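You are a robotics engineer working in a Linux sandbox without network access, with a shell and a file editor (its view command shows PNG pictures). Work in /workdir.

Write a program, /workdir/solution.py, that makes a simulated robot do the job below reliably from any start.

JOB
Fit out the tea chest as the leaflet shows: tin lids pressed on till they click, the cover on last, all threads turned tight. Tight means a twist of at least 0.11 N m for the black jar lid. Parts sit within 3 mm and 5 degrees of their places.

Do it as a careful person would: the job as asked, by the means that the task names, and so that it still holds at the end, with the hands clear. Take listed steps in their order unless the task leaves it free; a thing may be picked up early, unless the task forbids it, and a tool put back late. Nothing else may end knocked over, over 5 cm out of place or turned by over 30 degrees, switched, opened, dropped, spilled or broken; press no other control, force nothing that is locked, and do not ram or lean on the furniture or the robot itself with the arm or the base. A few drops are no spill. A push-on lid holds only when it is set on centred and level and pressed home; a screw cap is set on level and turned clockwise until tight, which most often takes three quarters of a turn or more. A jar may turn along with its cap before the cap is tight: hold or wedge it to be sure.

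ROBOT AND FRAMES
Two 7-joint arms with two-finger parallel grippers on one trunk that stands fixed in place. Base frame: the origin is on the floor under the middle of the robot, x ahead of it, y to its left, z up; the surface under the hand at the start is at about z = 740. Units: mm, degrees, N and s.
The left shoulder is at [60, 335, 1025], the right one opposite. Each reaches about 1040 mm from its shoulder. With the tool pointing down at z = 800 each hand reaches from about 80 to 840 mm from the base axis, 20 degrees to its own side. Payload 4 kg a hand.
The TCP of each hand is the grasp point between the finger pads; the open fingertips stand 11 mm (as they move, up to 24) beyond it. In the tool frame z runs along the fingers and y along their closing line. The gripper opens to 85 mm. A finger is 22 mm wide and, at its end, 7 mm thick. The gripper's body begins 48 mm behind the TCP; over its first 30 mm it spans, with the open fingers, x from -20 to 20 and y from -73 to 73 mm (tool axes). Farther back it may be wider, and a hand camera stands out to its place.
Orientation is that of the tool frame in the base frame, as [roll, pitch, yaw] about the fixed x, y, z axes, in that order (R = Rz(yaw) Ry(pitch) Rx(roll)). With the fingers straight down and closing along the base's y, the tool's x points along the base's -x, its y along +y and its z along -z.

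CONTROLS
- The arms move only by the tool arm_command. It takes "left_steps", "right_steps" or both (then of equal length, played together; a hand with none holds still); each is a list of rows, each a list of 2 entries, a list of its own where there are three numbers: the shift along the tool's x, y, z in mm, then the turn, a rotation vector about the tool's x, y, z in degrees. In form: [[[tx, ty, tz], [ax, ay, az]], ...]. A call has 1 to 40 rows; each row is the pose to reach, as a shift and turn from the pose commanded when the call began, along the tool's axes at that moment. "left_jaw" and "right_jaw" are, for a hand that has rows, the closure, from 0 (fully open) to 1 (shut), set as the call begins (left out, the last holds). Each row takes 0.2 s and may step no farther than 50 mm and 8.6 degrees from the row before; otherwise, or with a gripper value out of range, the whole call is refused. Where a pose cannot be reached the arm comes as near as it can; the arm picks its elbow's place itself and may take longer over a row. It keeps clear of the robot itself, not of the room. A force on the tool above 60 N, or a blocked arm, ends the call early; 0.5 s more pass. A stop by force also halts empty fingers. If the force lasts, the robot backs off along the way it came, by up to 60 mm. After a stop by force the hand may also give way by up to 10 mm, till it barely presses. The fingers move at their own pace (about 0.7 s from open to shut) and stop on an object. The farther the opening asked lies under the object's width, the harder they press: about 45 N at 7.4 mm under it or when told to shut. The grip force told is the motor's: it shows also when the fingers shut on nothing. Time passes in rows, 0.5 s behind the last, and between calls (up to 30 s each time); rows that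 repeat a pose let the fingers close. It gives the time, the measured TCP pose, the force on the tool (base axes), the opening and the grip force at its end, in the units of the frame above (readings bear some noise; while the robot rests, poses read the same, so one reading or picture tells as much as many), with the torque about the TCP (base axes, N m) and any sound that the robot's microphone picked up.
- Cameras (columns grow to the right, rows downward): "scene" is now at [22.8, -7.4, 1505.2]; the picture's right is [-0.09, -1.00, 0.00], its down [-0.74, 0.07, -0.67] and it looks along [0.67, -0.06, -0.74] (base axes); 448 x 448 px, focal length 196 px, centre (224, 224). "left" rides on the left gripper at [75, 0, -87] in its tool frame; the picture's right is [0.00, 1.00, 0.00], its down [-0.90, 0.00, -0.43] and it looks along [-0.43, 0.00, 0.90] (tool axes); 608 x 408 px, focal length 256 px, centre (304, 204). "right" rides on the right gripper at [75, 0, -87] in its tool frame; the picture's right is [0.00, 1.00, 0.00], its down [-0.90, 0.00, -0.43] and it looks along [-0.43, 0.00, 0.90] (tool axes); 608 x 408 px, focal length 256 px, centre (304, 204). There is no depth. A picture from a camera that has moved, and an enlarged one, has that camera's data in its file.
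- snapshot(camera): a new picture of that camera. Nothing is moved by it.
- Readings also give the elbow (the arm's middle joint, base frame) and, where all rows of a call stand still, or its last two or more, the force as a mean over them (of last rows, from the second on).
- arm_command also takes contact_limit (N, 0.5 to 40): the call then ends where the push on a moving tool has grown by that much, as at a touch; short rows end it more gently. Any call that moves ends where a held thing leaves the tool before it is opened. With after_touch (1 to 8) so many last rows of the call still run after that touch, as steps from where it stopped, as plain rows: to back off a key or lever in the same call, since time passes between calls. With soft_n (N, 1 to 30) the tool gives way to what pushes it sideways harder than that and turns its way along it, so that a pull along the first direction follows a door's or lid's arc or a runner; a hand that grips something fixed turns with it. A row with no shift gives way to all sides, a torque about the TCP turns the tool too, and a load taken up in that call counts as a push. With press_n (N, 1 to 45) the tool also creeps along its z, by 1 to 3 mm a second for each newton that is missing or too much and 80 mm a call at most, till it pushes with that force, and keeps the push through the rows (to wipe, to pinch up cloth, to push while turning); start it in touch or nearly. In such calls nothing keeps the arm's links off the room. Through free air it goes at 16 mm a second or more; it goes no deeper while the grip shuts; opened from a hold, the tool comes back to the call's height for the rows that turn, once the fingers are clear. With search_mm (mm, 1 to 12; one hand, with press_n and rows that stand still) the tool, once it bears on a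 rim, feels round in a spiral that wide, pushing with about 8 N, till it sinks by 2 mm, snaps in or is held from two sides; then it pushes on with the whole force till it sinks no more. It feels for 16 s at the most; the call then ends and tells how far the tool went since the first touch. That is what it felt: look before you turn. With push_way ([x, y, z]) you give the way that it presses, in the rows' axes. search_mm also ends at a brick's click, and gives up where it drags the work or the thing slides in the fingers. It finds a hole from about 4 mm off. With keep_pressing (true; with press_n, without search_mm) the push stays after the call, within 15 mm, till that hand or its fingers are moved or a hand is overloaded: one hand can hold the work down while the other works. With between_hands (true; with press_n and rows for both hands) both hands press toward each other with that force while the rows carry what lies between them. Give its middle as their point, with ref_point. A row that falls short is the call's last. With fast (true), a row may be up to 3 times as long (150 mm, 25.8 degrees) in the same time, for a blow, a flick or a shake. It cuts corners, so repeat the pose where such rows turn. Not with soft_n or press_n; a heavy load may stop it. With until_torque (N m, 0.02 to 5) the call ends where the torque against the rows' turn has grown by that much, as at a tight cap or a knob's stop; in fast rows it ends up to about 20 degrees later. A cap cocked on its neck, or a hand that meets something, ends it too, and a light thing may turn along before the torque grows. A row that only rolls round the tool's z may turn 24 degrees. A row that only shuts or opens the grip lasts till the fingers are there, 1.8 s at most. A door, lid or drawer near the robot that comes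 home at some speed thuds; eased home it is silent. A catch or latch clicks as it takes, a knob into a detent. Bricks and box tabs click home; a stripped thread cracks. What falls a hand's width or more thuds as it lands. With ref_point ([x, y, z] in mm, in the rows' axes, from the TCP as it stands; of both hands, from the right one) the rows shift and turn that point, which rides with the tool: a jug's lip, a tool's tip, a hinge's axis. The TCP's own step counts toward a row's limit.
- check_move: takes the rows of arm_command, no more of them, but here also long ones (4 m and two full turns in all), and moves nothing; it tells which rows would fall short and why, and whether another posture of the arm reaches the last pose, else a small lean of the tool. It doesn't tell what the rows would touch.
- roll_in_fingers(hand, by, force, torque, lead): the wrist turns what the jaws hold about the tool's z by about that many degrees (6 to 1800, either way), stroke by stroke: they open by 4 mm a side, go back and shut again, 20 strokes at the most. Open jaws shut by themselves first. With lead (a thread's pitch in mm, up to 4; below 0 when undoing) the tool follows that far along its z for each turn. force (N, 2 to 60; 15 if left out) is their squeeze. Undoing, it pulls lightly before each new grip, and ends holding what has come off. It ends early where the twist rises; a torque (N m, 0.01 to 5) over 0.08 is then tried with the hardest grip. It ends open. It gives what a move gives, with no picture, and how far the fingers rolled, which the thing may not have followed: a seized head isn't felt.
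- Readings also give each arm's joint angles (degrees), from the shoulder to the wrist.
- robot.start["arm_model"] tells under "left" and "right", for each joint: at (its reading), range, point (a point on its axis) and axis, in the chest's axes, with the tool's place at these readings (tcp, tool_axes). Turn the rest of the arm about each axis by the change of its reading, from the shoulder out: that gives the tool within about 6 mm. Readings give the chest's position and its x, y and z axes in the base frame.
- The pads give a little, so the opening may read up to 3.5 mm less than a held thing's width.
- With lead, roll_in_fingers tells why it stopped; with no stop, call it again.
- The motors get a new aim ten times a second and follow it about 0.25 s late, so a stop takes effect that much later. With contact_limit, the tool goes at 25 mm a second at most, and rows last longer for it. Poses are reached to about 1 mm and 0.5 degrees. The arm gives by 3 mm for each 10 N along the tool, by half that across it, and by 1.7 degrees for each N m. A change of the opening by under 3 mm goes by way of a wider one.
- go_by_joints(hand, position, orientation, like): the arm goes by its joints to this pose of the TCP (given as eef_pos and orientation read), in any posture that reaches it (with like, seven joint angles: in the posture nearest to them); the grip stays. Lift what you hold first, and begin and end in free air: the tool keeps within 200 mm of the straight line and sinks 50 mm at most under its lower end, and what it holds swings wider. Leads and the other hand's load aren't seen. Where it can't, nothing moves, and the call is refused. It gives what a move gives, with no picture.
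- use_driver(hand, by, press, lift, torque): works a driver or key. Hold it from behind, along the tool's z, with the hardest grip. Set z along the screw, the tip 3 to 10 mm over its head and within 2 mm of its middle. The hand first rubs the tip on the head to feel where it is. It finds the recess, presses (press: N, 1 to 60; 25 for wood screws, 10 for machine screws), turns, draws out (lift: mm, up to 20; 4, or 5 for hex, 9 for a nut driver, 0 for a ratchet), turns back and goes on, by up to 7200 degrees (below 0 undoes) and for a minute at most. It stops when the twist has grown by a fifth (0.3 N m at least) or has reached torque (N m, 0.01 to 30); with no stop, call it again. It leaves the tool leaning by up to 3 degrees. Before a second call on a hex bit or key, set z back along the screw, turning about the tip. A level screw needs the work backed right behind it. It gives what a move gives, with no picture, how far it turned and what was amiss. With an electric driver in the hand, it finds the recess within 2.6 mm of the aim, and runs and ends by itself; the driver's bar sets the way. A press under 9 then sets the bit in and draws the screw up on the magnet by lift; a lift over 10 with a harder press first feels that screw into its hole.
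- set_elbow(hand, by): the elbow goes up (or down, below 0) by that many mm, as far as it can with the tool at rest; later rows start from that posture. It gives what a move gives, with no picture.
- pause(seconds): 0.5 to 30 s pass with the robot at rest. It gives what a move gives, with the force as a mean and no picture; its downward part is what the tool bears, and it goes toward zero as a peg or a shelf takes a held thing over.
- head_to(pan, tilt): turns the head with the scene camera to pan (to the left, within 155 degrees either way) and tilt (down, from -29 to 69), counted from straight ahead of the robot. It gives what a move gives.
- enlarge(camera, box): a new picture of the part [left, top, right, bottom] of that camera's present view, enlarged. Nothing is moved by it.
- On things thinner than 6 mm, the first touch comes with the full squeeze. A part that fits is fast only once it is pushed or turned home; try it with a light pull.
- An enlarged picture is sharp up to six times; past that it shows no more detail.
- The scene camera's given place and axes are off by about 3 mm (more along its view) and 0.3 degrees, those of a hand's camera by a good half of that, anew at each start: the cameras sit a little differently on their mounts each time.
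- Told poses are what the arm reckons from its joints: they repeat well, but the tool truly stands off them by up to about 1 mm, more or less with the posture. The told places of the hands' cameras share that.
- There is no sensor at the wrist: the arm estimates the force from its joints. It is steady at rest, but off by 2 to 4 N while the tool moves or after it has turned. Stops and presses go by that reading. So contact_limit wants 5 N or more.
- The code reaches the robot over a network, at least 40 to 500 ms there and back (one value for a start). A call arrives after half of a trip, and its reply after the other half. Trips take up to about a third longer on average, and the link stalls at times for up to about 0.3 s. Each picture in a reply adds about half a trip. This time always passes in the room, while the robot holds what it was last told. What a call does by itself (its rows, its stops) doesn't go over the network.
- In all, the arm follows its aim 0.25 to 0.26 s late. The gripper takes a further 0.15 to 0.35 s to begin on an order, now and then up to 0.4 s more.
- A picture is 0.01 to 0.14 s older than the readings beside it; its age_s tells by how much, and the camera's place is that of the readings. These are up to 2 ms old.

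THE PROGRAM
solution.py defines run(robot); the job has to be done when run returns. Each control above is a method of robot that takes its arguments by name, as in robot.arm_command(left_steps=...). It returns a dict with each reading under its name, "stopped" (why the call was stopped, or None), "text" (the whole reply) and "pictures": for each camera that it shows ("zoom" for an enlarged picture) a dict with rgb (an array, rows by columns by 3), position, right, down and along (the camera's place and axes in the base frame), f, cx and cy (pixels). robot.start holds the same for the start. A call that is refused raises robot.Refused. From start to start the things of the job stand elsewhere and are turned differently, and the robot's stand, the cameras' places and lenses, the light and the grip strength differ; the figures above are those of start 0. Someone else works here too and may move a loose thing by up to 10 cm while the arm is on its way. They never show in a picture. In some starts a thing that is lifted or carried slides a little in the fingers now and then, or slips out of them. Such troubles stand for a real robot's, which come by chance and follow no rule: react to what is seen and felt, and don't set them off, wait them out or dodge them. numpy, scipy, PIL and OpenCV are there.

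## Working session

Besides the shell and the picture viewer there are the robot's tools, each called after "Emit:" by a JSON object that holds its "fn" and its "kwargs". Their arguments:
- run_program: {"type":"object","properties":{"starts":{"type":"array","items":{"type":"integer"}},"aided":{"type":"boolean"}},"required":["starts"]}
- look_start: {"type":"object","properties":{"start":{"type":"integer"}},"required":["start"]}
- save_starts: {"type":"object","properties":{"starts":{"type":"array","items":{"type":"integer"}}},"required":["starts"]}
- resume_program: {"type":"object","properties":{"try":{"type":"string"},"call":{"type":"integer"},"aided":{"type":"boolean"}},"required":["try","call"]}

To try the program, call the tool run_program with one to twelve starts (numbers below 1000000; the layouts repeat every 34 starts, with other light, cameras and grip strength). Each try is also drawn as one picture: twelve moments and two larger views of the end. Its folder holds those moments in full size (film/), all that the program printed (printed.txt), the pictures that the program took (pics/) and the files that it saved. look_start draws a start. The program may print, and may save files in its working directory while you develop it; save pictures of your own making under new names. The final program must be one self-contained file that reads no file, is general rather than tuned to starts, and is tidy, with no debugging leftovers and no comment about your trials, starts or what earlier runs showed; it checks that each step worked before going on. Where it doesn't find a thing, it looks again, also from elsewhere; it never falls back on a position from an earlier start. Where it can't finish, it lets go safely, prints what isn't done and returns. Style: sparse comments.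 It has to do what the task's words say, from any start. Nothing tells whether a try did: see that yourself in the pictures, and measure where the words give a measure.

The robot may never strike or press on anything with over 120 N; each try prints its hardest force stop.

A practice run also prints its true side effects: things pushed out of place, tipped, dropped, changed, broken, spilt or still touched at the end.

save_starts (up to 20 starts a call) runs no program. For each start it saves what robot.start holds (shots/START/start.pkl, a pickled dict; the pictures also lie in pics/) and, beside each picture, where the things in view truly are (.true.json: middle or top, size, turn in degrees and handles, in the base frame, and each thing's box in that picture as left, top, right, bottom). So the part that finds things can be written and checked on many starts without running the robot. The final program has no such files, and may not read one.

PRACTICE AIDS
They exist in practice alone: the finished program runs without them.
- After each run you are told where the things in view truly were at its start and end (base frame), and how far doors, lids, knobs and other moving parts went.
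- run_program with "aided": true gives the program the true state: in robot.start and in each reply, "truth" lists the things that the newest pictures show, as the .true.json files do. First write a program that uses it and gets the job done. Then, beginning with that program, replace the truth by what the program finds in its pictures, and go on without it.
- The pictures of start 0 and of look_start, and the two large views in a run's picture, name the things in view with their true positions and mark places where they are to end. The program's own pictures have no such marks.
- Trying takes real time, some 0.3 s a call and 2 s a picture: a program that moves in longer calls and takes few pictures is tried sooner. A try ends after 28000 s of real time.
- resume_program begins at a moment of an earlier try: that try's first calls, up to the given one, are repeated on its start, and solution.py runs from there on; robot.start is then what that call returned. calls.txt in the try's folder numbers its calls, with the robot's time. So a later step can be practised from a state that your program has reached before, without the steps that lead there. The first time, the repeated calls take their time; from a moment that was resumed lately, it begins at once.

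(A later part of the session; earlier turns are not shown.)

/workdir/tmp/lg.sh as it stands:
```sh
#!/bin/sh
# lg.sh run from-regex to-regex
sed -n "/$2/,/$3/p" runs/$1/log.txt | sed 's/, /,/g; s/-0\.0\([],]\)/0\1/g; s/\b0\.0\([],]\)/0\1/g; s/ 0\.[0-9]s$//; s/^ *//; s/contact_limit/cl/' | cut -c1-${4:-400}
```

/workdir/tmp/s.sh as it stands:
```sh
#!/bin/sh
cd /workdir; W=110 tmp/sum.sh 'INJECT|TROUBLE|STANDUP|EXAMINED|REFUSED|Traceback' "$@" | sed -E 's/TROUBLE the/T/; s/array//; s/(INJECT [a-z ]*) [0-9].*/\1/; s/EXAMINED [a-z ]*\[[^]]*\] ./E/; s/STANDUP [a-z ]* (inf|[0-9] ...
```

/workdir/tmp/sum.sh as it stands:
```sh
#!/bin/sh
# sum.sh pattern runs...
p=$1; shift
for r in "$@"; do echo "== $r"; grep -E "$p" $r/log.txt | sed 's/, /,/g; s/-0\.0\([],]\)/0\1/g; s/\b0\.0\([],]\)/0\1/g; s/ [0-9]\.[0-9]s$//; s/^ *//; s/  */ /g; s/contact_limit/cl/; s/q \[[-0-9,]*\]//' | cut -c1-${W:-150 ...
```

Emit:
{"fn": "run_program", "kwargs": {"starts": [45,46,47,48,49,50], "aided": true}}

```text
start 45: the program ran to its end; ended at 1819 s after 677 calls; force stops 0; side effects: none; picture: runs/025_start45/film.png
truly, at the start (base frame, mm): tea chest middle [651.0, 6.0, 764.0], turned 18.0 degrees; long divider middle [579.0, 208.0, 767.0], turned -110.0 degrees; short divider middle [540.0, 222.0, 767.0], turned -110.0 degrees; short divider middle [500.0, 237.0, 767.0], turned -110.0 degrees; green tea tin middle [485.0, -38.0, 770.0], turned 78.0 degrees; red tea tin middle [586.0, -314.0, 770.0], turned -172.0 degrees; blue tea tin middle [430.0, -562.0, 770.0], turned -14.0 degrees; yellow tea tin middle [674.0, -154.0, 770.0], turned 98.0 degrees; honey jar middle [537.0, -207.0, 770.0], turned 85.0 degrees; drip cup middle [454.0, 357.0, 765.0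], turned -66.0 degrees; strainer basket middle [749.0, 437.0, 762.0], turned -7.0 degrees; chest cover middle [820.0, 242.0, 774.0], turned -36.0 degrees; green tin lid middle [496.0, -443.0, 747.0], turned 101.0 degrees; red tin lid middle [385.0, -356.0, 747.0], turned 60.0 degrees; blue tin lid middle [739.0, -374.0, 747.0], turned 145.0 degrees; yellow tin lid middle [639.0, -433.0, 747.0], turned 2.0 degrees
truly, at the end (base frame, mm): tea chest middle [651.0, 6.0, 764.0], turned 18.0 degrees; long divider middle [651.0, 6.0, 769.0], turned -162.0 degrees; short divider middle [621.0, -4.0, 769.0], turned -72.0 degrees; short divider middle [681.0, 15.0, 769.0], turned -72.0 degrees; green tea tin middle [395.0, -26.0, 770.0], turned 57.0 degrees; red tea tin middle [458.0, -83.0, 765.0], turned 160.0 degrees; blue tea tin middle [430.0, -562.0, 770.0], turned -14.0 degrees; yellow tea tin middle [457.0, 91.0, 770.0], turned -139.0 degrees; honey jar middle [663.0, -23.0, 780.0], turned 18.0 degrees; drip cup middle [718.0, -4.0, 775.0], turned 14.0 degrees; strainer basket middle [749.0, 437.0, 762.0], turned -7.0 degrees; chest cover middle [820.0, 242.0, 774.0], turned -36.0 degrees; green tin lid middle [496.0, -443.0, 747.0], turned 101.0 degrees; red tin lid middle [385.0, -356.0, 747.0], turned 60.0 degrees; blue tin lid middle [739.0, -374.0, 747.0], turned 145.0 degrees; yellow tin lid middle [639.0, -433.0, 747.0], turned 2.0 degrees
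Stopped: the right arm did not get through. Not done: black jar lid, strainer, yellow tin, blue tin, red tin, green tin, yellow lid, blue lid, red lid, green lid, cover

start 46: the program ran to its end; ended at 990 s after 513 calls; force stops 0; side effects: none; picture: runs/025_start46/film.png
truly, at the start (base frame, mm): tea chest middle [561.0, 5.0, 764.0], turned -3.0 degrees; long divider middle [724.0, 184.0, 767.0], turned -114.0 degrees; short divider middle [686.0, 201.0, 767.0], turned -114.0 degrees; short divider middle [648.0, 218.0, 767.0], turned -114.0 degrees; green tea tin middle [668.0, -259.0, 770.0], turned -61.0 degrees; red tea tin middle [512.0, -137.0, 770.0], turned -1.0 degrees; blue tea tin middle [622.0, -406.0, 770.0], turned 121.0 degrees; yellow tea tin middle [738.0, -50.0, 770.0], turned -137.0 degrees; honey jar middle [701.0, -171.0, 770.0], turned -144.0 degrees; drip cup middle [556.0, 295.0, 765.0], turned 63.0 degrees; strainer basket middle [555.0, 149.0, 762.0], turned -31.0 degrees; chest cover middle [871.0, 249.0, 774.0], turned -84.0 degrees; green tin lid middle [529.0, -227.0, 747.0], turned 82.0 degrees; red tin lid middle [488.0, -458.0, 747.0], turned -168.0 degrees; blue tin lid middle [759.0, -523.0, 747.0], turned -47.0 degrees; yellow tin lid middle [604.0, -545.0, 747.0], turned 154.0 degrees
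truly, at the end (base frame, mm): tea chest middle [437.0, -253.0, 764.0], turned -5.0 degrees; long divider middle [437.0, -253.0, 769.0], turned -5.0 degrees; short divider middle [406.0, -250.0, 769.0], turned -95.0 degrees; short divider middle [468.0, -255.0, 769.0], turned -95.0 degrees; green tea tin middle [668.0, -259.0, 770.0], turned -61.0 degrees; red tea tin middle [459.0, -353.0, 770.0], turned 114.0 degrees; blue tea tin middle [622.0, -406.0, 770.0], turned 121.0 degrees; yellow tea tin middle [738.0, -50.0, 770.0], turned -137.0 degrees; honey jar middle [429.0, -292.0, 810.0], turned -28.0 degrees; drip cup middle [498.0, -288.0, 775.0], turned 147.0 degrees; strainer basket middle [555.0, 149.0, 762.0], turned -31.0 degrees; chest cover middle [871.0, 249.0, 774.0], turned -84.0 degrees; green tin lid middle [516.0, -356.0, 747.0], turned 138.0 degrees; red tin lid middle [488.0, -458.0, 747.0], turned -168.0 degrees; blue tin lid middle [759.0, -523.0, 747.0], turned -47.0 degrees; yellow tin lid middle [604.0, -545.0, 747.0], turned 154.0 degrees
Stopped: the tea chest was not found. Not done: black jar lid, strainer, yellow tin, blue tin, red tin, green tin, yellow lid, blue lid, red lid, green lid, cover

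start 47: the program ran to its end; ended at 410 s after 199 calls; force stops 0; side effects: none; picture: runs/025_start47/film.png
truly, at the start (base frame, mm): tea chest middle [498.0, 64.0, 764.0], turned 45.0 degrees; long divider middle [622.0, 331.0, 767.0], turned -98.0 degrees; short divider middle [581.0, 337.0, 767.0], turned -98.0 degrees; short divider middle [539.0, 343.0, 767.0], turned -98.0 degrees; green tea tin middle [650.0, -131.0, 770.0], turned 14.0 degrees; red tea tin middle [572.0, -128.0, 770.0], turned 167.0 degrees; blue tea tin middle [695.0, -409.0, 770.0], turned 5.0 degrees; yellow tea tin middle [749.0, 56.0, 770.0], turned 77.0 degrees; honey jar middle [729.0, -109.0, 770.0], turned -76.0 degrees; drip cup middle [396.0, 318.0, 765.0], turned -171.0 degrees; strainer basket middle [506.0, 501.0, 762.0], turned 146.0 degrees; chest cover middle [814.0, 297.0, 774.0], turned 127.0 degrees; green tin lid middle [587.0, -452.0, 747.0], turned 0.0 degrees; red tin lid middle [676.0, -230.0, 747.0], turned 164.0 degrees; blue tin lid middle [468.0, -412.0, 747.0], turned 119.0 degrees; yellow tin lid middle [512.0, -305.0, 747.0], turned -169.0 degrees
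truly, at the end (base frame, mm): tea chest middle [498.0, 64.0, 764.0], turned 45.0 degrees; long divider middle [498.0, 64.0, 769.0], turned -135.0 degrees; short divider middle [475.0, 43.0, 769.0], turned -45.0 degrees; short divider middle [520.0, 86.0, 769.0], turned -45.0 degrees; green tea tin middle [650.0, -131.0, 770.0], turned 14.0 degrees; red tea tin middle [572.0, -128.0, 770.0], turned 167.0 degrees; blue tea tin middle [695.0, -409.0, 770.0], turned 5.0 degrees; yellow tea tin middle [749.0, 56.0, 770.0], turned 77.0 degrees; honey jar middle [520.0, 42.0, 780.0], turned 45.0 degrees; drip cup middle [394.0, 312.0, 765.0], turned -173.0 degrees; strainer basket middle [506.0, 501.0, 762.0], turned 146.0 degrees; chest cover middle [814.0, 297.0, 774.0], turned 127.0 degrees; green tin lid middle [587.0, -452.0, 747.0], turned 0.0 degrees; red tin lid middle [676.0, -230.0, 747.0], turned 164.0 degrees; blue tin lid middle [468.0, -412.0, 747.0], turned 119.0 degrees; yellow tin lid middle [512.0, -305.0, 747.0], turned -169.0 degrees
^^^^^^^^^^^^^^^^^^^^^^^^^^^^^^^^^^^^^^^^^^^^^^^^^^^^^^^^^
cv2.error: OpenCV(4.12.0) /io/opencv/modules/imgproc/src/imgwarp.cpp:1703: error: (-215:Assertion failed) !_map1.empty() in function 'remap'

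start 48: the program ran to its end; ended at 592 s after 316 calls; force stops 0; side effects: none; picture: runs/025_start48/film.png
truly, at the start (base frame, mm): tea chest middle [572.0, 86.0, 764.0], turned -18.0 degrees; long divider middle [694.0, 328.0, 767.0], turned -94.0 degrees; short divider middle [652.0, 331.0, 767.0], turned -94.0 degrees; short divider middle [610.0, 334.0, 767.0], turned -94.0 degrees; green tea tin middle [753.0, 57.0, 770.0], turned 115.0 degrees; red tea tin middle [782.0, -283.0, 770.0], turned -20.0 degrees; blue tea tin middle [488.0, -269.0, 770.0], turned -119.0 degrees; yellow tea tin middle [677.0, -259.0, 770.0], turned -68.0 degrees; honey jar middle [671.0, -63.0, 770.0], turned 106.0 degrees; drip cup middle [534.0, 379.0, 765.0], turned 141.0 degrees; strainer basket middle [637.0, 550.0, 762.0], turned -20.0 degrees; chest cover middle [855.0, 228.0, 774.0], turned -18.0 degrees; green tin lid middle [420.0, -372.0, 747.0], turned 83.0 degrees; red tin lid middle [588.0, -354.0, 747.0], turned -132.0 degrees; blue tin lid middle [544.0, -106.0, 747.0], turned 47.0 degrees; yellow tin lid middle [568.0, -474.0, 747.0], turned 108.0 degrees
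truly, at the end (base frame, mm): tea chest middle [572.0, 86.0, 764.0], turned -18.0 degrees; long divider middle [572.0, 86.0, 769.0], turned 162.0 degrees; short divider middle [542.0, 96.0, 769.0], turned -108.0 degrees; short divider middle [602.0, 76.0, 769.0], turned -108.0 degrees; green tea tin middle [753.0, 57.0, 770.0], turned 115.0 degrees; red tea tin middle [782.0, -283.0, 770.0], turned -20.0 degrees; blue tea tin middle [488.0, -269.0, 770.0], turned -119.0 degrees; yellow tea tin middle [677.0, -259.0, 770.0], turned -68.0 degrees; honey jar middle [562.0, 57.0, 780.0], turned -19.0 degrees; drip cup middle [621.0, 37.0, 795.0], turned 59.0 degrees; strainer basket middle [637.0, 550.0, 762.0], turned -20.0 degrees; chest cover middle [855.0, 228.0, 774.0], turned -18.0 degrees; green tin lid middle [420.0, -372.0, 747.0], turned 83.0 degrees; red tin lid middle [588.0, -354.0, 747.0], turned -132.0 degrees; blue tin lid middle [544.0, -106.0, 747.0], turned 47.0 degrees; yellow tin lid middle [568.0, -474.0, 747.0], turned 108.0 degrees
^^^^^^^^^^^^^^^^^^^^^^^^^^^^^^^^^^^^^^^^^^^^^^^^^^^^^^^^^
cv2.error: OpenCV(4.12.0) /io/opencv/modules/imgproc/src/imgwarp.cpp:1703: error: (-215:Assertion failed) !_map1.empty() in function 'remap'

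start 49: the program ran to its end; ended at 656 s after 294 calls; force stops 0; side effects: none; picture: runs/025_start49/film.png
truly, at the start (base frame, mm): tea chest middle [567.0, 59.0, 764.0], turned -176.0 degrees; long divider middle [627.0, 343.0, 767.0], turned -94.0 degrees; short divider middle [585.0, 346.0, 767.0], turned -94.0 degrees; short divider middle [543.0, 349.0, 767.0], turned -94.0 degrees; green tea tin middle [483.0, -395.0, 770.0], turned 145.0 degrees; red tea tin middle [690.0, -183.0, 770.0], turned -103.0 degrees; blue tea tin middle [680.0, -253.0, 770.0], turned -90.0 degrees; yellow tea tin middle [609.0, -75.0, 770.0], turned -25.0 degrees; honey jar middle [745.0, 16.0, 770.0], turned 8.0 degrees; drip cup middle [799.0, 415.0, 765.0], turned 114.0 degrees; strainer basket middle [521.0, 216.0, 762.0], turned 167.0 degrees; chest cover middle [817.0, 235.0, 774.0], turned -148.0 degrees; green tin lid middle [426.0, -77.0, 747.0], turned 139.0 degrees; red tin lid middle [574.0, -361.0, 747.0], turned -110.0 degrees; blue tin lid middle [734.0, -364.0, 747.0], turned 45.0 degrees; yellow tin lid middle [546.0, -197.0, 747.0], turned -121.0 degrees
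truly, at the end (base frame, mm): tea chest middle [567.0, 59.0, 764.0], turned -176.0 degrees; long divider middle [567.0, 58.0, 769.0], turned 4.0 degrees; short divider middle [598.0, 60.0, 769.0], turned -86.0 degrees; short divider middle [543.0, 164.0, 791.0], turned -93.0 degrees; green tea tin middle [483.0, -395.0, 770.0], turned 145.0 degrees; red tea tin middle [690.0, -183.0, 770.0], turned -103.0 degrees; blue tea tin middle [680.0, -253.0, 770.0], turned -90.0 degrees; yellow tea tin middle [609.0, -75.0, 770.0], turned -25.0 degrees; honey jar middle [745.0, 16.0, 770.0], turned 8.0 degrees; drip cup middle [799.0, 415.0, 765.0], turned 114.0 degrees; strainer basket middle [546.0, 229.0, 762.0], turned 158.0 degrees; chest cover middle [817.0, 235.0, 774.0], turned -148.0 degrees; green tin lid middle [426.0, -77.0, 747.0], turned 139.0 degrees; red tin lid middle [574.0, -361.0, 747.0], turned -110.0 degrees; blue tin lid middle [734.0, -364.0, 747.0], turned 45.0 degrees; yellow tin lid middle [546.0, -197.0, 747.0], turned -121.0 degrees
Stopped: the right short divider is not in the fingers. Not done: right short divider, honey jar, drip cup, black jar lid, strainer, yellow tin, blue tin, red tin, green tin, yellow lid, blue lid, red lid, green lid, cover

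start 50: the program ran to its end; ended at 654 s after 265 calls; force stops 0; side effects: none; picture: runs/025_start50/film.png
truly, at the start (base frame, mm): tea chest middle [585.0, 48.0, 764.0], turned -6.0 degrees; long divider middle [689.0, 282.0, 767.0], turned -93.0 degrees; short divider middle [647.0, 285.0, 767.0], turned -93.0 degrees; short divider middle [605.0, 287.0, 767.0], turned -93.0 degrees; green tea tin middle [534.0, -397.0, 770.0], turned 63.0 degrees; red tea tin middle [684.0, -122.0, 770.0], turned 120.0 degrees; blue tea tin middle [775.0, -259.0, 770.0], turned -37.0 degrees; yellow tea tin middle [637.0, -288.0, 770.0], turned -161.0 degrees; honey jar middle [768.0, -8.0, 770.0], turned 131.0 degrees; drip cup middle [551.0, 432.0, 765.0], turned -95.0 degrees; strainer basket middle [427.0, 182.0, 762.0], turned -67.0 degrees; chest cover middle [860.0, 287.0, 774.0], turned -122.0 degrees; green tin lid middle [675.0, -383.0, 747.0], turned 26.0 degrees; red tin lid middle [731.0, -527.0, 747.0], turned 62.0 degrees; blue tin lid middle [423.0, -266.0, 747.0], turned -1.0 degrees; yellow tin lid middle [514.0, -105.0, 747.0], turned -38.0 degrees
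truly, at the end (base frame, mm): tea chest middle [585.0, 48.0, 764.0], turned -6.0 degrees; long divider middle [615.0, 174.0, 744.0], turned -24.0 degrees; short divider middle [647.0, 285.0, 767.0], turned -93.0 degrees; short divider middle [605.0, 287.0, 767.0], turned -93.0 degrees; green tea tin middle [534.0, -397.0, 770.0], turned 63.0 degrees; red tea tin middle [684.0, -122.0, 770.0], turned 120.0 degrees; blue tea tin middle [775.0, -259.0, 770.0], turned -37.0 degrees; yellow tea tin middle [637.0, -288.0, 770.0], turned -161.0 degrees; honey jar middle [768.0, -8.0, 770.0], turned 131.0 degrees; drip cup middle [551.0, 432.0, 765.0], turned -95.0 degrees; strainer basket middle [427.0, 182.0, 762.0], turned -67.0 degrees; chest cover middle [860.0, 287.0, 774.0], turned -122.0 degrees; green tin lid middle [675.0, -383.0, 747.0], turned 26.0 degrees; red tin lid middle [731.0, -527.0, 747.0], turned 62.0 degrees; blue tin lid middle [423.0, -266.0, 747.0], turned -1.0 degrees; yellow tin lid middle [514.0, -105.0, 747.0], turned -38.0 degrees
Stopped: the left arm did not get through. Not done: long divider, left short divider, right short divider, honey jar, drip cup, black jar lid, strainer, yellow tin, blue tin, red tin, green tin, yellow lid, blue lid, red lid, green lid, cover
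```

```bash
cd /workdir; tmp/s.sh runs/025_*
```

```text
== runs/025_start45
INJECT black jar lid | E 0.68 234 [486,-38,793],38 | U 30 49 24.4 | T right arm did not get through | E 0.67 236 [485,-39,793],31 | U 27 55 24.4 | E 0.69 462 [ 468 ,-153, 793],29 | U 18 48 24.4 | E 0.71 462 [ 498,-155, 792],5 | U 7 inf inf | E 0.67 422 [ 500,-159, 793],27 | T right arm did not get through | E 0 0 False | E 0.62 258 [ 671,-153, 793],22 | U 25 inf inf | E 0.65 462 [443,-53,793],27 | U 19 49 24.4 | T black jar lid is not in the fingers | E 0.72 250 [440 ,-56,794],32 | U 28 60 24.4 | T black jar lid was not found | E 0.68 253 [ 583,-316, 794 ],29 | U 23 57 24.4 | T black jar lid sits askew in the fingers | E 0.72 295 [435,-57,794],27 | U 23 62 27.5 | E 0.74 462 [445, 68,792],21 
== runs/025_start46
INJECT honey jar | E 0 0 False | E 0.91 733 [582,-48,817],0 | U 2 inf inf | T honey jar is not in the fingers | E 0.93 742 [371,-38,769],0
INJECT black jar lid | E 0.86 462 [ 385 ,-286, 746],3 | T honey jar was not found | E 0.97 462 [ 408,-280, 821 ],45 | U 34 31 24.4 | E 0.88 462 [ 500,-149, 746],1 | T tea chest was not found | E 0.93 462 [ 500,-150, 746],2 | T honey jar was not found | E 0.91 462 [ 500,-149 , 746],4 | T tea chest was not found | E 0 411 [ 498,-164, 746],1 | T tea chest was not found | E 0.94 410 [ 499,-163, 746],2 | T black jar lid was not found | E 0.94 462 [ 457,-102, 746],2 | T tea chest was not found | T tea chest was not found
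== runs/025_start47
INJECT honey jar | E 0.81 740 [656,-40,768],1
INJECT drip cup | E 0 0 False | E 0 0 False | E 0 0 False | Traceback most recent call last:
== runs/025_start48
INJECT long divider | E 0.83 809 [693,327,766],1 | T left short divider was not found
INJECT right short divider | E 0.82 652 [606,328,766],17 | U 26 22 50.9 | T fingers met something over the right short divider | E 0 678 [606,328,766],16 | U 24 21 50.9 | T fingers met something over the right short divider | E 0.78 662 [607,328,766],16 | U 26 21 50.9 | T fingers met something over the right short divider | E 0.79 678 [606,328,765],12 | U 17 13 50.9 | E 0.81 678 [362,183,759],2
INJECT drip cup | T drip cup is out of reach | Traceback most recent call last:
== runs/025_start49
INJECT right short divider | E 0 498 [539,162 ,789],90 | U 12 27.8 | T right short divider sits askew in the fingers | E 0.73 498 [539,162,790 ],91 | U 12 27.7 | T right short divider sits askew in the fingers | E 0 498 [540,162,789],90 | U 12 27.8 | T right short divider sits askew in the fingers | E 0.74 498 [541 ,162,789],91 | U 12 27.7 | T right short divider is not in the fingers | E 0.79 498 [541,163 ,789],90 | U 12 27.8 | T right short divider is not in the fingers | E 0.74 498 [541,163,789],90 | U 12 27.8 | T right short divider is not in the fingers | E 0.78 495 [542,163,789],88 | U 13 27.8 | T right short divider is not in the fingers | T right short divider is not in the fingers
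== runs/025_start50
INJECT long divider | E 0.81 728 [601, 83,791],90 | U 18 27.8 | T long divider sits askew in the fingers | E 0.73 723 [603, 83,791],89 | U 19 27.8 | T long divider sits askew in the fingers | E 0.79 730 [604, 83,791],91 | U 18 27.8 | T long divider sits askew in the fingers | E 0.73 720 [604, 83 ,791],89 | U 20 27.8 | T long divider sits askew in the fingers | E 0 868 [605, 83,791],91 | U 17 27.7 | T long divider sits askew in the fingers | E 0 844 [605, 84 ,791],88 | U 18 27.8 | T long divider sits askew in the fingers | T left arm did not get through | T left arm did not get through
```

```bash
cd /workdir && tmp/lg.sh 025_start46 'STANDUP honey' 'CHECKPOINT honey jar 2' 210; grep -E 'fit.*tea chest' runs/025_start46/log.txt | sed -E 's/.*(fit[0-9]+).* at (.*) n .*/\1 \2/' | sed -n '8,22p'
```

```text
STANDUP honey jar 2.6 inf inf
PLAN honey jar 2.6 right 0
#131 t259.5 r  10 {'jaw': 0.25} [583.0,-48.1,893.4] F [2.4,-0.1,-0.2] w 64.4 0.0 q [-64,64,52,82,102]
fit43 p59 honey jar d [0.52,0.18,0.53,0,0,0.15] at [582.8,-47.9,787.4] 71.0 share 0.97 n 174 
#133 t261.4 r  4  [583.6,-47.5,873.4] F [2.9,-1.2,0.1] w 64.4 0.1 q [-63,66,52,80,101]
#134 t263.6 r  8 {'cl': 8} [583.6,-48.4,848.2] F [0.1,2.3,1.2] w 64.4 0.1 q [-63,67,54,77,100]
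fit44 p60 honey jar d [0.01,0.41,0.82,0,0,0.09] at [582.6,-47.8,787.7] 71.1 share 0.95 n 171 
#136 t265.3 r  1 {'jaw': 0.53} [583.1,-47.4,848.6] F [-1.4,1.9,1.4] w 50.1 33.7 q [-63,67,54,78,100]
fit45 p61 honey jar d [0.51,0.19,0.74,0,0,-0.26] at [583.0,-47.4,787.7] 70.8 share 0.94 n 171 
#138 t267.4 r  5  [583.4,-47.3,890.2] F [0.2,1.2,-3.7] w 50.1 33.2 q [-63,64,52,82,102]
fit46 p62 honey jar HELD d [0.4,-0.02,-0.78,0.05,0.18,-0.07] at [583.4,-47.7,829.0] 70.9 share 0.93 n 176 
#140 t270.7 r  12  [356.0,-59.7,889.7] F [1.7,0.6,-4.0] w 50.1 33.7 q [-69,107,45,63,63]
fit47 p63 honey jar HELD d [0.5,0,3.23,0.09,-0.23,-0.12] at [355.9,-59.6,824.5] 60.2 share 0.93 n 176 
SLID honey jar [ 0.5  0.   3.2  0.1 -0.2 -0.1]
#142 t271.8 r  1  [356.3,-60.4,874.8] F [-0.4,1.2,-2.1] w 50.1 33.5 q [-67,108,47,61,62]
#143 t275.2 r  22 {'cl': 7} [356.7,-60.2,831.0] F [0.7,0.3,-1.6] w 40.3 0.1 q [-62,111,52,55,58] stopped in row 14 (right hand): the held thing left the tool; the commanded pose is now the measured one
TROUBLE the honey jar is not in the fingers
#144 t276.4 r  1 {'jaw': 0.41} [356.7,-60.2,831.0] F [1.1,-0.3,-1.4] w 50.4 0.1 q [-62,111,52,55,58]
#145 t278.0 r  5  [357.0,-60.6,865.7] F [0.7,-0.1,-3.8] w 50.4 0.0 q [-66,109,48,59,62]
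CHECKPOINT honey jar 2 call 145
fit30 [562.5, 4.5, 739.1] -3.3 share 0.87
fit31 [562.4, 4.2, 739.2] -3.2 share 0.87
fit33 [562.5, 4.3, 739.0] -3.2 share 0.89
fit56 [561.7, 4.4, 739.2] -3.2 share 0.89
fit57 [561.6, 4.5, 739.2] -3.2 share 0.93
fit58 [561.8, 4.2, 739.2] -3.2 share 0.90
fit66 [561.7, 3.8, 739.2] -3.1 share 0.81
fit67 [562.2, 3.8, 739.3] -3.1 share 0.86
fit68 [562.2, 4.2, 739.1] -3.3 share 0.82
fit81 [562.0, 4.8, 739.6] -3.3 share 0.68
fit89 [561.0, 5.1, 739.2] -3.5 share 0.57
fit113 [563.5, 10.4, 740.3] -3.4 share 0.01
fit122 [437.3, -253.2, 739.6] -4.9 share 0.47
fit135 [437.5, -253.2, 739.7] -4.8 share 0.41
fit144 [437.2, -252.9, 739.4] -5.0 share 0.41
```

```bash
cd /workdir && tmp/lg.sh 025_start46 'fit81 ' 'fit113 ' 190 | grep -v -E 'FOUND|HELD.*BAD' | cut -c1-150 | head -60
```

```text
fit81 p117 tea chest d [-0.66,0.61,-0.39,0,0,-0.1] at [562.0,4.8,739.6] -3.3 share 0.68 n 638 
fit82 p118 honey jar d [-0.85,0.09,-0.99,0,0,0] at [559.9,-25.7,749.0] -3.4 share 1.00 n 72 
#252 t484.3 r  7  [558.9,-25.9,844.1] F [-0.3,-2.9,0.7] w 43.1 29.4 q [-7,72,6,59,-39]
#253 t485.3 r  2  [558.2,-25.4,839.4] F [-0.7,-2.9,-0.6] w 43.1 29.6 q [-7,72,6,59,-39]
#254 t487.4 r  8 {'cl': 8} [558.2,-25.5,830.9] F [1.0,0.4,1.3] w 43.1 29.6 q [-7,73,6,58,-39] TOUCH
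LOWERED black jar lid [ 0.2 -0.1  6.   0.1 -0.   0.1]
#255 t488.8 r  4  [558.8,-25.4,851.9] F [1.1,2.0,-3.9] w 43.1 29.8 q [-7,71,6,60,-39]
fit83 p119 black jar lid HELD d [-2.33,-0.1,2.16,0,0.57,0.02] at [556.5,-25.4,822.9] 161.7 share 0.88 n 154 
SLID black jar lid [-2.3 -0.1  2.2  0.   0.6  0. ]
#257 t491.4 r  8  [523.1,-24.1,854.9] F [3.6,-0.5,-0.9] w 43.1 29.8 q [-7,79,6,57,-41]
fit84 p120 black jar lid HELD d [6.26,0.01,4.45,0.01,5.74,0] at [528.2,-24.5,820.7] 161.6 share 0.62 n 154 
fit85 p120 black jar lid HELD d [4.02,-0.03,0.87,0.01,7.06,-0.01] at [529.0,-24.5,824.3] 161.5 share 0.73 n 154 
fit86 p120 black jar lid HELD d [6.11,-0.05,5.71,0,5.54,0] at [525.3,-24.2,820.1] 161.6 share 0.57 n 154 
fit87 p120 black jar lid HELD d [2.45,0.03,-2.29,0.01,3.72,-0.03] at [529.3,-24.6,827.8] 161.5 share 0.69 n 154 
fit88 p120 black jar lid HELD d [4.1,0.01,2.37,0,-0.48,0] at [519.6,-24.0,825.4] 161.6 share 0.51 n 154 
SLID black jar lid [ 4.  -0.   0.9  0.  19.1 -0. ]
fit89 p121 tea chest d [-1.23,0.17,-0.78,0,0,-0.19] at [561.0,5.1,739.2] -3.5 share 0.57 n 665 
fit90 p122 honey jar d [-2.66,0.09,0.87,0,0,0] at [556.8,-25.3,750.9] -3.6 share 0.44 n 64 BAD
TROUBLE the honey jar was not found
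#261 t494.3 r  4  [523.1,-23.6,861.9] F [-0.3,0.4,-3.1] w 43.1 36.4 q [-7,78,6,58,-41]
#262 t497.7 r  14  [388.6,-284.6,857.2] F [4.3,6.3,0.9] w 43.7 36.5 q [-9,107,0,59,-12]
fit91 p123 black jar lid HELD d [-0.71,-0.07,-3.64,0.01,2.64,-0.02] at [385.6,-283.9,830.3] 157.1 share 0.68 n 154 
fit92 p123 black jar lid HELD d [-4.82,0.01,-2.96,0.01,-1.25,-0.04] at [383.6,-283.7,831.3] 157.1 share 0.76 n 154 
fit93 p123 black jar lid HELD d [-3.06,0.07,-3.24,-0.01,-0.84,0] at [379.3,-283.1,830.9] 157.3 share 0.68 n 154 
fit94 p123 black jar lid HELD d [-8.34,0.01,-3.14,0.02,-5.65,-0.1] at [382.3,-283.5,833.2] 157.0 share 0.75 n 154 
fit95 p123 black jar lid HELD d [-0.2,-0.1,-2.86,0,0.83,0] at [379.3,-282.9,830.4] 157.4 share 0.70 n 148 
SLID black jar lid [-0.7 -0.1 -3.6  0.   2.6 -0. ]
#264 t499.7 r  4  [385.9,-284.1,841.6] F [-1.5,11.1,22.1] w 43.7 36.4 q [-9,105,0,60,-12]
#265 t501.0 r  22 {'cl': 7} [386.6,-284.1,841.8] F [0.5,0.7,-1.0] w 43.7 37.3 q [-9,105,-1,60,-12] TOUCH
#266 t502.2 r  1 {'jaw': 0.41} [386.2,-284.6,840.8] F [0.2,0.3,-1.7] w 50.4 0.1 q [-9,106,0,60,-12]
#267 t503.9 r  5  [386.7,-284.8,870.7] F [1.0,0.7,-4.0] w 50.4 0.0 q [-9,104,-1,64,-12]
#268 t505.7 r  6 {'jaw': 0.0} [386.0,-284.5,905.7] F [0.8,-0.1,-3.0] w 85.1 0.1 q [-9,102,-1,70,-12]
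CHECKPOINT black jar lid 2 call 268
#269 t509.3 r  15 {'jaw': 0.0} [480.1,-529.7,1080.1] F [-0.1,2.3,-2.4] w 85.1 0.0 q [4,74,-1,84,-10]
#277 t515.8 r  13 {'jaw': 0.0} [459.8,-332.2,902.1] F [0.5,0.2,-2.4] w 85.1 0.1 q [0,107,0,50,-44]
#280 t521.7 r  19 {'jaw': 0.0} [442.8,-252.2,902.9] F [0.2,-0.5,-2.1] w 85.1 0.2 q [-27,108,14,50,34]
#283 t528.0 r  19 {'jaw': 0.0} [364.1,-267.6,902.6] F [2.8,0.6,-1.8] w 85.1 0.0 q [-60,121,26,49,124]
fit96 p132 black jar lid d [0,0,0,0,0,0] at [413.5,-281.0,816.0] 31.2 share 0.90 n 154 
EXAMINED black jar lid [ 428. -300.] 4 0.97 462 (array([ 408.6,-280.6, 821. ]),45)
STANDUP black jar lid 34.2 31.2 24.4
PLAN black jar lid 34.2 right 26
#286 t541.9 r  12 {'jaw': 0.32} [400.1,-274.0,886.5] F [3.2,-1.9,-1.8] w 58.5 0.0 q [-51,129,62,54,115]
fit97 p137 black jar lid d [0.46,-0.03,-0.59,0,0,-0.44] at [413.9,-280.8,815.5] 30.8 share 1.00 n 154 
#288 t543.7 r  4  [400.6,-274.2,865.9] F [3.0,-1.0,0.1] w 58.5 0.1 q [-48,130,66,53,110]
#289 t545.9 r  8 {'cl': 8} [401.0,-273.3,841.2] F [0.7,0.2,-0.6] w 58.5 0.0 q [-46,132,72,52,103]
fit98 p138 black jar lid d [0.23,-0.33,-0.47,0,0,-0.17] at [413.8,-280.9,815.6] 30.6 share 0.99 n 144 
#291 t548.1 r  1 {'jaw': 0.6} [401.0,-273.4,841.4] F [0.3,0.4,-0.3] w 43.1 36.0 q [-46,132,72,52,103]
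fit99 p139 black jar lid d [0.2,-0.4,-0.47,0,0,-0.41] at [413.7,-281.1,815.6] 30.2 share 0.98 n 144 
#293 t549.8 r  4  [401.1,-273.5,868.1] F [0,0,-2.5] w 43.1 36.5 q [-48,130,66,53,110]
fit100 p140 black jar lid HELD d [-0.31,0.02,0.59,0,-0.07,0] at [413.5,-281.6,842.1] 30.2 share 0.97 n 144 
#295 t555.1 r  22  [500.4,-161.3,855.3] F [-3.9,3.8,-3.1] w 43.1 35.8 q [-44,104,0,36,83]
fit101 p141 black jar lid HELD d [-0.13,-0.06,0.42,0,0.11,-0.03] at [500.1,-150.6,827.8] -89.9 share 0.99 n 144 
#297 t556.8 r  4  [499.9,-160.6,836.4] F [-3.7,2.7,-1.2] w 43.1 36.4 q [-43,105,0,33,84]
#298 t561.7 r  22 {'cl': 7} [500.1,-160.8,767.2] F [0.3,0.2,0.7] w 43.1 36.4 q [-39,107,3,24,85] TOUCH
#299 t562.9 r  1 {'jaw': 0.41} [500.0,-160.7,767.3] F [0.9,0.8,-2.8] w 50.1 0.1 q [-39,107,3,24,85]
#300 t564.6 r  5  [500.2,-161.3,797.3] F [0,-0.8,-2.3] w 50.1 0.1 q [-41,106,2,28,84]
#301 t566.4 r  6 {'jaw': 0.0} [500.1,-160.5,832.1] F [0.5,-0.1,-2.0] w 85.1 0.1 q [-43,105,1,33,83]
#302 t569.8 r  13 {'jaw': 0.0} [500.0,-103.8,902.6] F [2.1,-1.4,-1.4] w 85.1 0.1 q [-24,88,16,59,49]
#305 t576.1 r  21 {'jaw': 0.0} [541.0,-163.0,901.7] F [0.7,0.4,-1.6] w 85.1 0.1 q [6,86,-4,59,-45]
#308 t582.4 r  19 {'jaw': 0.0} [470.8,-183.1,902.7] F [3.3,-1.8,-1.3] w 85.1 0.0 q [33,106,-21,49,-132]
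```

```bash
cd /workdir && python3 tmp/show.py 025_start46 89 90 113 122
```

```text
(no output)
```

View /workdir/tmp/m.png

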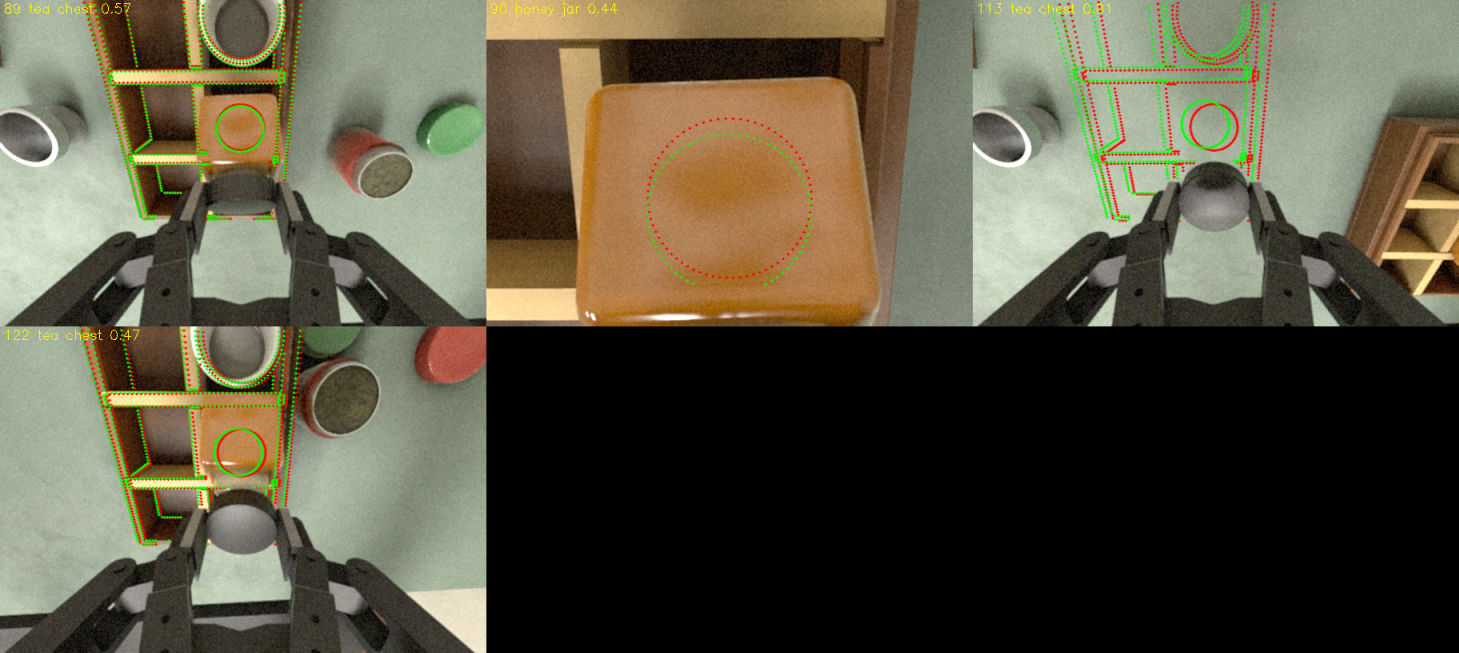

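```bash
cd /workdir && for k in 'black jar lid' '[a-z]* lid' 'strainer' 'short divider' 'long divider' 'cover' ' tin' 'honey jar' 'drip cup'; do echo -n "$k: "; grep -hE "LOWERED[a-z ]*$k \[" runs/01[69]_*/log.txt runs/02*/log.txt | ( [ "$k" = '[a-z]* lid' ] && grep -v jar || cat ) | sed 's/.*\[//' | awk '{print $3}' | sort -n | awk '{a[NR]=$1} END{print NR, a[1],a[2],a[3],"..",a[int(NR/2)],"..",a[NR-3],a[NR-2],a[NR-1],a[NR]}'; done; tmp/lg.sh 025_start46 'CHECKPOINT black jar lid 1' 'fit81 ' 190 | grep -v -E 'FOUND|HELD.*BAD' | cut -c1-130 | tail -14
```

```text
black jar lid: 21 1.9 2.4 2.8 .. 3.9 .. 4.3 4.3 6. 9.3
[a-z]* lid: 64 -2.2 -1.2 -0.6 .. 0. .. 0.4 0.5 1.6 1.8
strainer: 19 -2.1 -0.4 -0.3 .. -0.1 .. 0.2 0.3 0.3 0.4
short divider: 47 11.8 13.5 14.9 .. 17.9 .. 19.6 20.1 20.1 20.3
long divider: 25 -0.6 -0.4 -0.4 .. -0. .. 0.5 0.6 2. 3.4
cover: 14 -0.3 -0.2 -0.2 .. 0.1 .. 0.3 0.5 0.6 0.7
 tin: 70 -0.9 -0.7 -0.5 .. 0. .. 0.4 0.4 0.5 0.6
honey jar: 23 -0.6 -0.3 -0.2 .. 0.2 .. 0.3 0.4 0.5 0.5
drip cup: 20 -1.2 -0.5 -0.4 .. -0.1 .. 0.2 0.3 0.4 0.5
#239 t467.8 r  22 {'jaw': 0.32} [385.4,-286.1,865.1] F [-0.8,-1.9,0] w 58.5 0.1 q [-7,123,4,38,-20]
fit75 p112 black jar lid d [1.11,0.17,-3.07,0,0,0] at [383.9,-286.2,736.9] 156.7 share 0.88 n 154 
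#241 t469.6 r  4  [385.3,-286.5,834.9] F [0.6,1.0,0.7] w 58.5 0.1 q [-6,125,4,31,-20]
#242 t473.4 r  16 {'cl': 8} [385.3,-286.9,766.4] F [-0.2,-1.7,0.1] w 58.5 0.0 q [-4,128,6,18,-22]
fit76 p113 black jar lid d [0.08,0.02,-0.18,0,0,0] at [385.3,-286.4,739.8] 156.7 share 0.94 n 154 
#244 t474.9 r  1 {'jaw': 0.6} [385.3,-286.9,766.4] F [-0.1,-1.4,0.2] w 43.1 30.5 q [-4,128,6,17,-22]
fit77 p114 black jar lid d [0.1,0.6,-0.13,0,0,0] at [385.1,-286.9,739.9] 156.7 share 0.70 n 154 
fit78 p114 black jar lid HELD d [-2.55,-0.06,2.65,0.01,-0.24,0.01] at [382.6,-286.5,737.4] 156.7 share 0.96 n 154 
#246 t477.5 r  8  [385.2,-286.7,854.1] F [-0.4,-2.2,-2.5] w 43.1 29.4 q [-7,124,3,35,-19]
fit79 p115 black jar lid HELD d [-0.48,0.04,0.77,0,-0.64,-0.01] at [382.2,-286.2,823.9] 156.7 share 0.92 n 154 
#248 t481.2 r  14  [522.1,-23.4,853.8] F [-1.4,-3.9,-1.0] w 43.1 29.0 q [-8,78,6,57,-41]
fit80 p116 black jar lid HELD d [2.28,0.09,-2.0,0,-0.74,0] at [521.5,-23.9,826.9] 161.7 share 0.81 n 154 
SLID black jar lid [ 2.3  0.1 -2.  -0.  -0.7 -0. ]
fit81 p117 tea chest d [-0.66,0.61,-0.39,0,0,-0.1] at [562.0,4.8,739.6] -3.3 share 0.68 n 638 
```

```bash
cd /workdir && tmp/lg.sh 025_start47 'INJECT drip' 'Traceback' 150 | grep -v FOUND | tail -17;  tmp/lg.sh 025_start48 'INJECT drip' 'Traceback' 150 | grep -v FOUND | tail -7; ls runs/025_start47/pics | tail -22 | tr '\n' ' '
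```

```text
#159 t307.7 l  14 {'jaw': 0.0} [479.5,529.6,1079.5] F [-0.5,-2.0,-1.4] w 84.8 0.0 q [29,75,-10,85,2]
#167 t316.8 r  16 {'jaw': 0.0} [765.4,-349.9,902.7] F [-2.5,-3.2,0.9] w 85.1 0.0 q [16,39,-22,77,-123]
#170 t327.0 r  38 {'jaw': 0.0} [765.1,-301.9,902.9] F [-1.0,-2.2,-0.1] w 85.1 0.1 q [-19,42,37,76,98]
#173 t334.6 r  22 {'jaw': 0.0} [855.1,-301.2,903.0] F [-2.1,2.0,0.4] w 85.1 0.1 q [-8,29,9,67,-4]
EXAMINED drip cup [ 798. -315.] 4 0.0 0 False
#176 t346.4 r  18 {'jaw': 0.0} [478.8,-530.2,1078.1] F [-0.2,0.7,-1.1] w 85.1 0.1 q [-3,74,1,84,-5]
#177 t349.3 l  11 {'jaw': 0.0} [559.3,540.0,902.9] F [-1.1,-0.4,-1.6] w 84.8 0.2 q [24,79,-16,65,5]
#180 t355.4 l  19 {'jaw': 0.0} [467.9,528.5,903.3] F [0.3,-0.7,-3.4] w 84.8 0.1 q [53,98,-32,62,-79]
#183 t364.5 l  32 {'jaw': 0.0} [509.7,454.8,903.5] F [-1.2,0.4,-2.0] w 84.8 0.1 q [-1,95,0,55,89]
EXAMINED drip cup [518. 516.] 4 0.0 0 False
#186 t375.2 l  11 {'jaw': 0.0} [409.0,273.1,904.4] F [0.5,-0.4,-3.4] w 84.8 0.0 q [-6,115,2,47,64]
#189 t381.8 l  21 {'jaw': 0.0} [430.6,344.5,903.7] F [-0.6,-0.8,-3.2] w 84.8 0.1 q [24,113,-10,49,-31]
#192 t388.2 l  19 {'jaw': 0.0} [353.3,340.9,903.2] F [-2.2,-0.4,-3.5] w 84.8 0.0 q [50,127,-13,45,-131]
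EXAMINED drip cup [397. 318.] 4 0.0 0 False
#195 t400.1 l  15 {'jaw': 0.0} [273.0,696.1,902.8] F [-2.0,-1.4,-4.6] w 84.8 0.1 q [51,104,-28,57,-77]
#198 t409.2 l  34 {'jaw': 0.0} [303.9,727.9,903.4] F [-1.3,-0.2,-2.2] w 84.8 0.0 q [-8,94,5,55,114]
Traceback (most recent call last):
CHECKPOINT drip cup 2 call 303
#304 t574.5 l  20 {'jaw': 0.0} [481.0,531.0,1079.3] F [1.3,-1.6,1.0] w 85.1 0.1 q [19,74,-7,85,-45]
#312 t582.1 l  19 {'jaw': 0.0} [631.5,81.5,871.7] F [1.6,-0.6,0.1] w 85.1 0.0 q [11,58,-9,71,-92]
fit79 p159 drip cup d [1.41,-1.59,2.39,0,0,0] at [620.8,34.0,752.4] -18.7 share 0.39 n 144 BAD
#314 t586.8 l  19 {'jaw': 0.0} [477.4,529.8,1079.5] F [1.4,-2.6,-0.3] w 85.1 0.1 q [29,75,-10,85,-82]
#315 t592.0 r  23 {'jaw': 0.0} [984.7,-507.8,904.0] F [-0.5,0.9,-0.5] w 85.1 0.1 q [-12,24,48,39,131]
Traceback (most recent call last):
216_left.json 216_left.png 218_zoom.json 218_zoom.png 220_left.json 220_left.png 221_zoom.json 221_zoom.png 223_left.json 223_left.png 224_zoom.json 224_zoom.png 227_left.json 227_left.png 228_zoom.json 228_zoom.png 230_left.json 230_left.png 231_zoom.json 231_zoom.png 234_left.json 234_left.png 
```

```bash
cd /workdir && cat tmp/fv.py; sed -n 1,14p tmp/show.py
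```

```text
from show import *
def unpack(p):
    v=View(dict(rgb=p['rgb'],f=p['focal'],cx=p['centre'][0]+.5,cy=p['centre'][1]+.5),p['pose'],p['tool'],85); return v
def cases(pattern='0*'):
    for f in sorted(glob.glob(f'/workdir/runs/{pattern}/fallen.pkl')):
        d=pickle.load(open(f,'rb'))
        for n,c in d['things'].items(): yield f.split('/')[-2],n,c,d
if __name__=='__main__':
    ims=[]
    for i,(r,n,c,d) in enumerate(cases(sys.argv[1])):
        t=c['truth']; print(i,r,n,len(c['views']),t and (t['centre'],t['tilt']))
        v=unpack(c['views'][len(c['views'])//2][1]); im=draw(v,SH[n],[],[],f'{i} {n}'); ims.append(im)
    sheet(ims,6,.45)
"""show.py run fitno... : draws the fits (start red, result green)"""
import sys,pickle,glob,json; sys.path.insert(0,'/workdir')
from core import *
def load(run):
    d=pickle.load(open(f'/workdir/runs/{run}/dev.pkl','rb'))
    files=sorted((f for f in glob.glob(f'/workdir/runs/{run}/pics/*.png') if not f.split('/')[-1].startswith('000_')),key=lambda f:int(f.split('/')[-1].split('_')[0]))
    d['files']=files[-len(d['pics']):]; return d
lb=lambda B:[(p,[Block(**b) for b in bs]) for p,bs in B]
def picture(d,i): return dict(d['pics'][i],rgb=cv2.imread(d['files'][i])[...,::-1])
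def view(d,f):
    v=View(picture(d,f['idx']),f['cam']); v.tool=f['tool']; v.hand=[(p,bs[:-1]+[Block(20,40,-80,-54)]) for p,bs in lb(f['hand'])]; return v
_c,_p=kit(); SH={t.name:t.shape for t in (_c,*_p)}
def members(f): return [(p,SH[n] if h else replace(SH[n],hull=())) for p,n,h in f.get('members') or [(np.eye(4),f['name'],1)]]
def draw(v,shape,poses,bodies,text=''):
```

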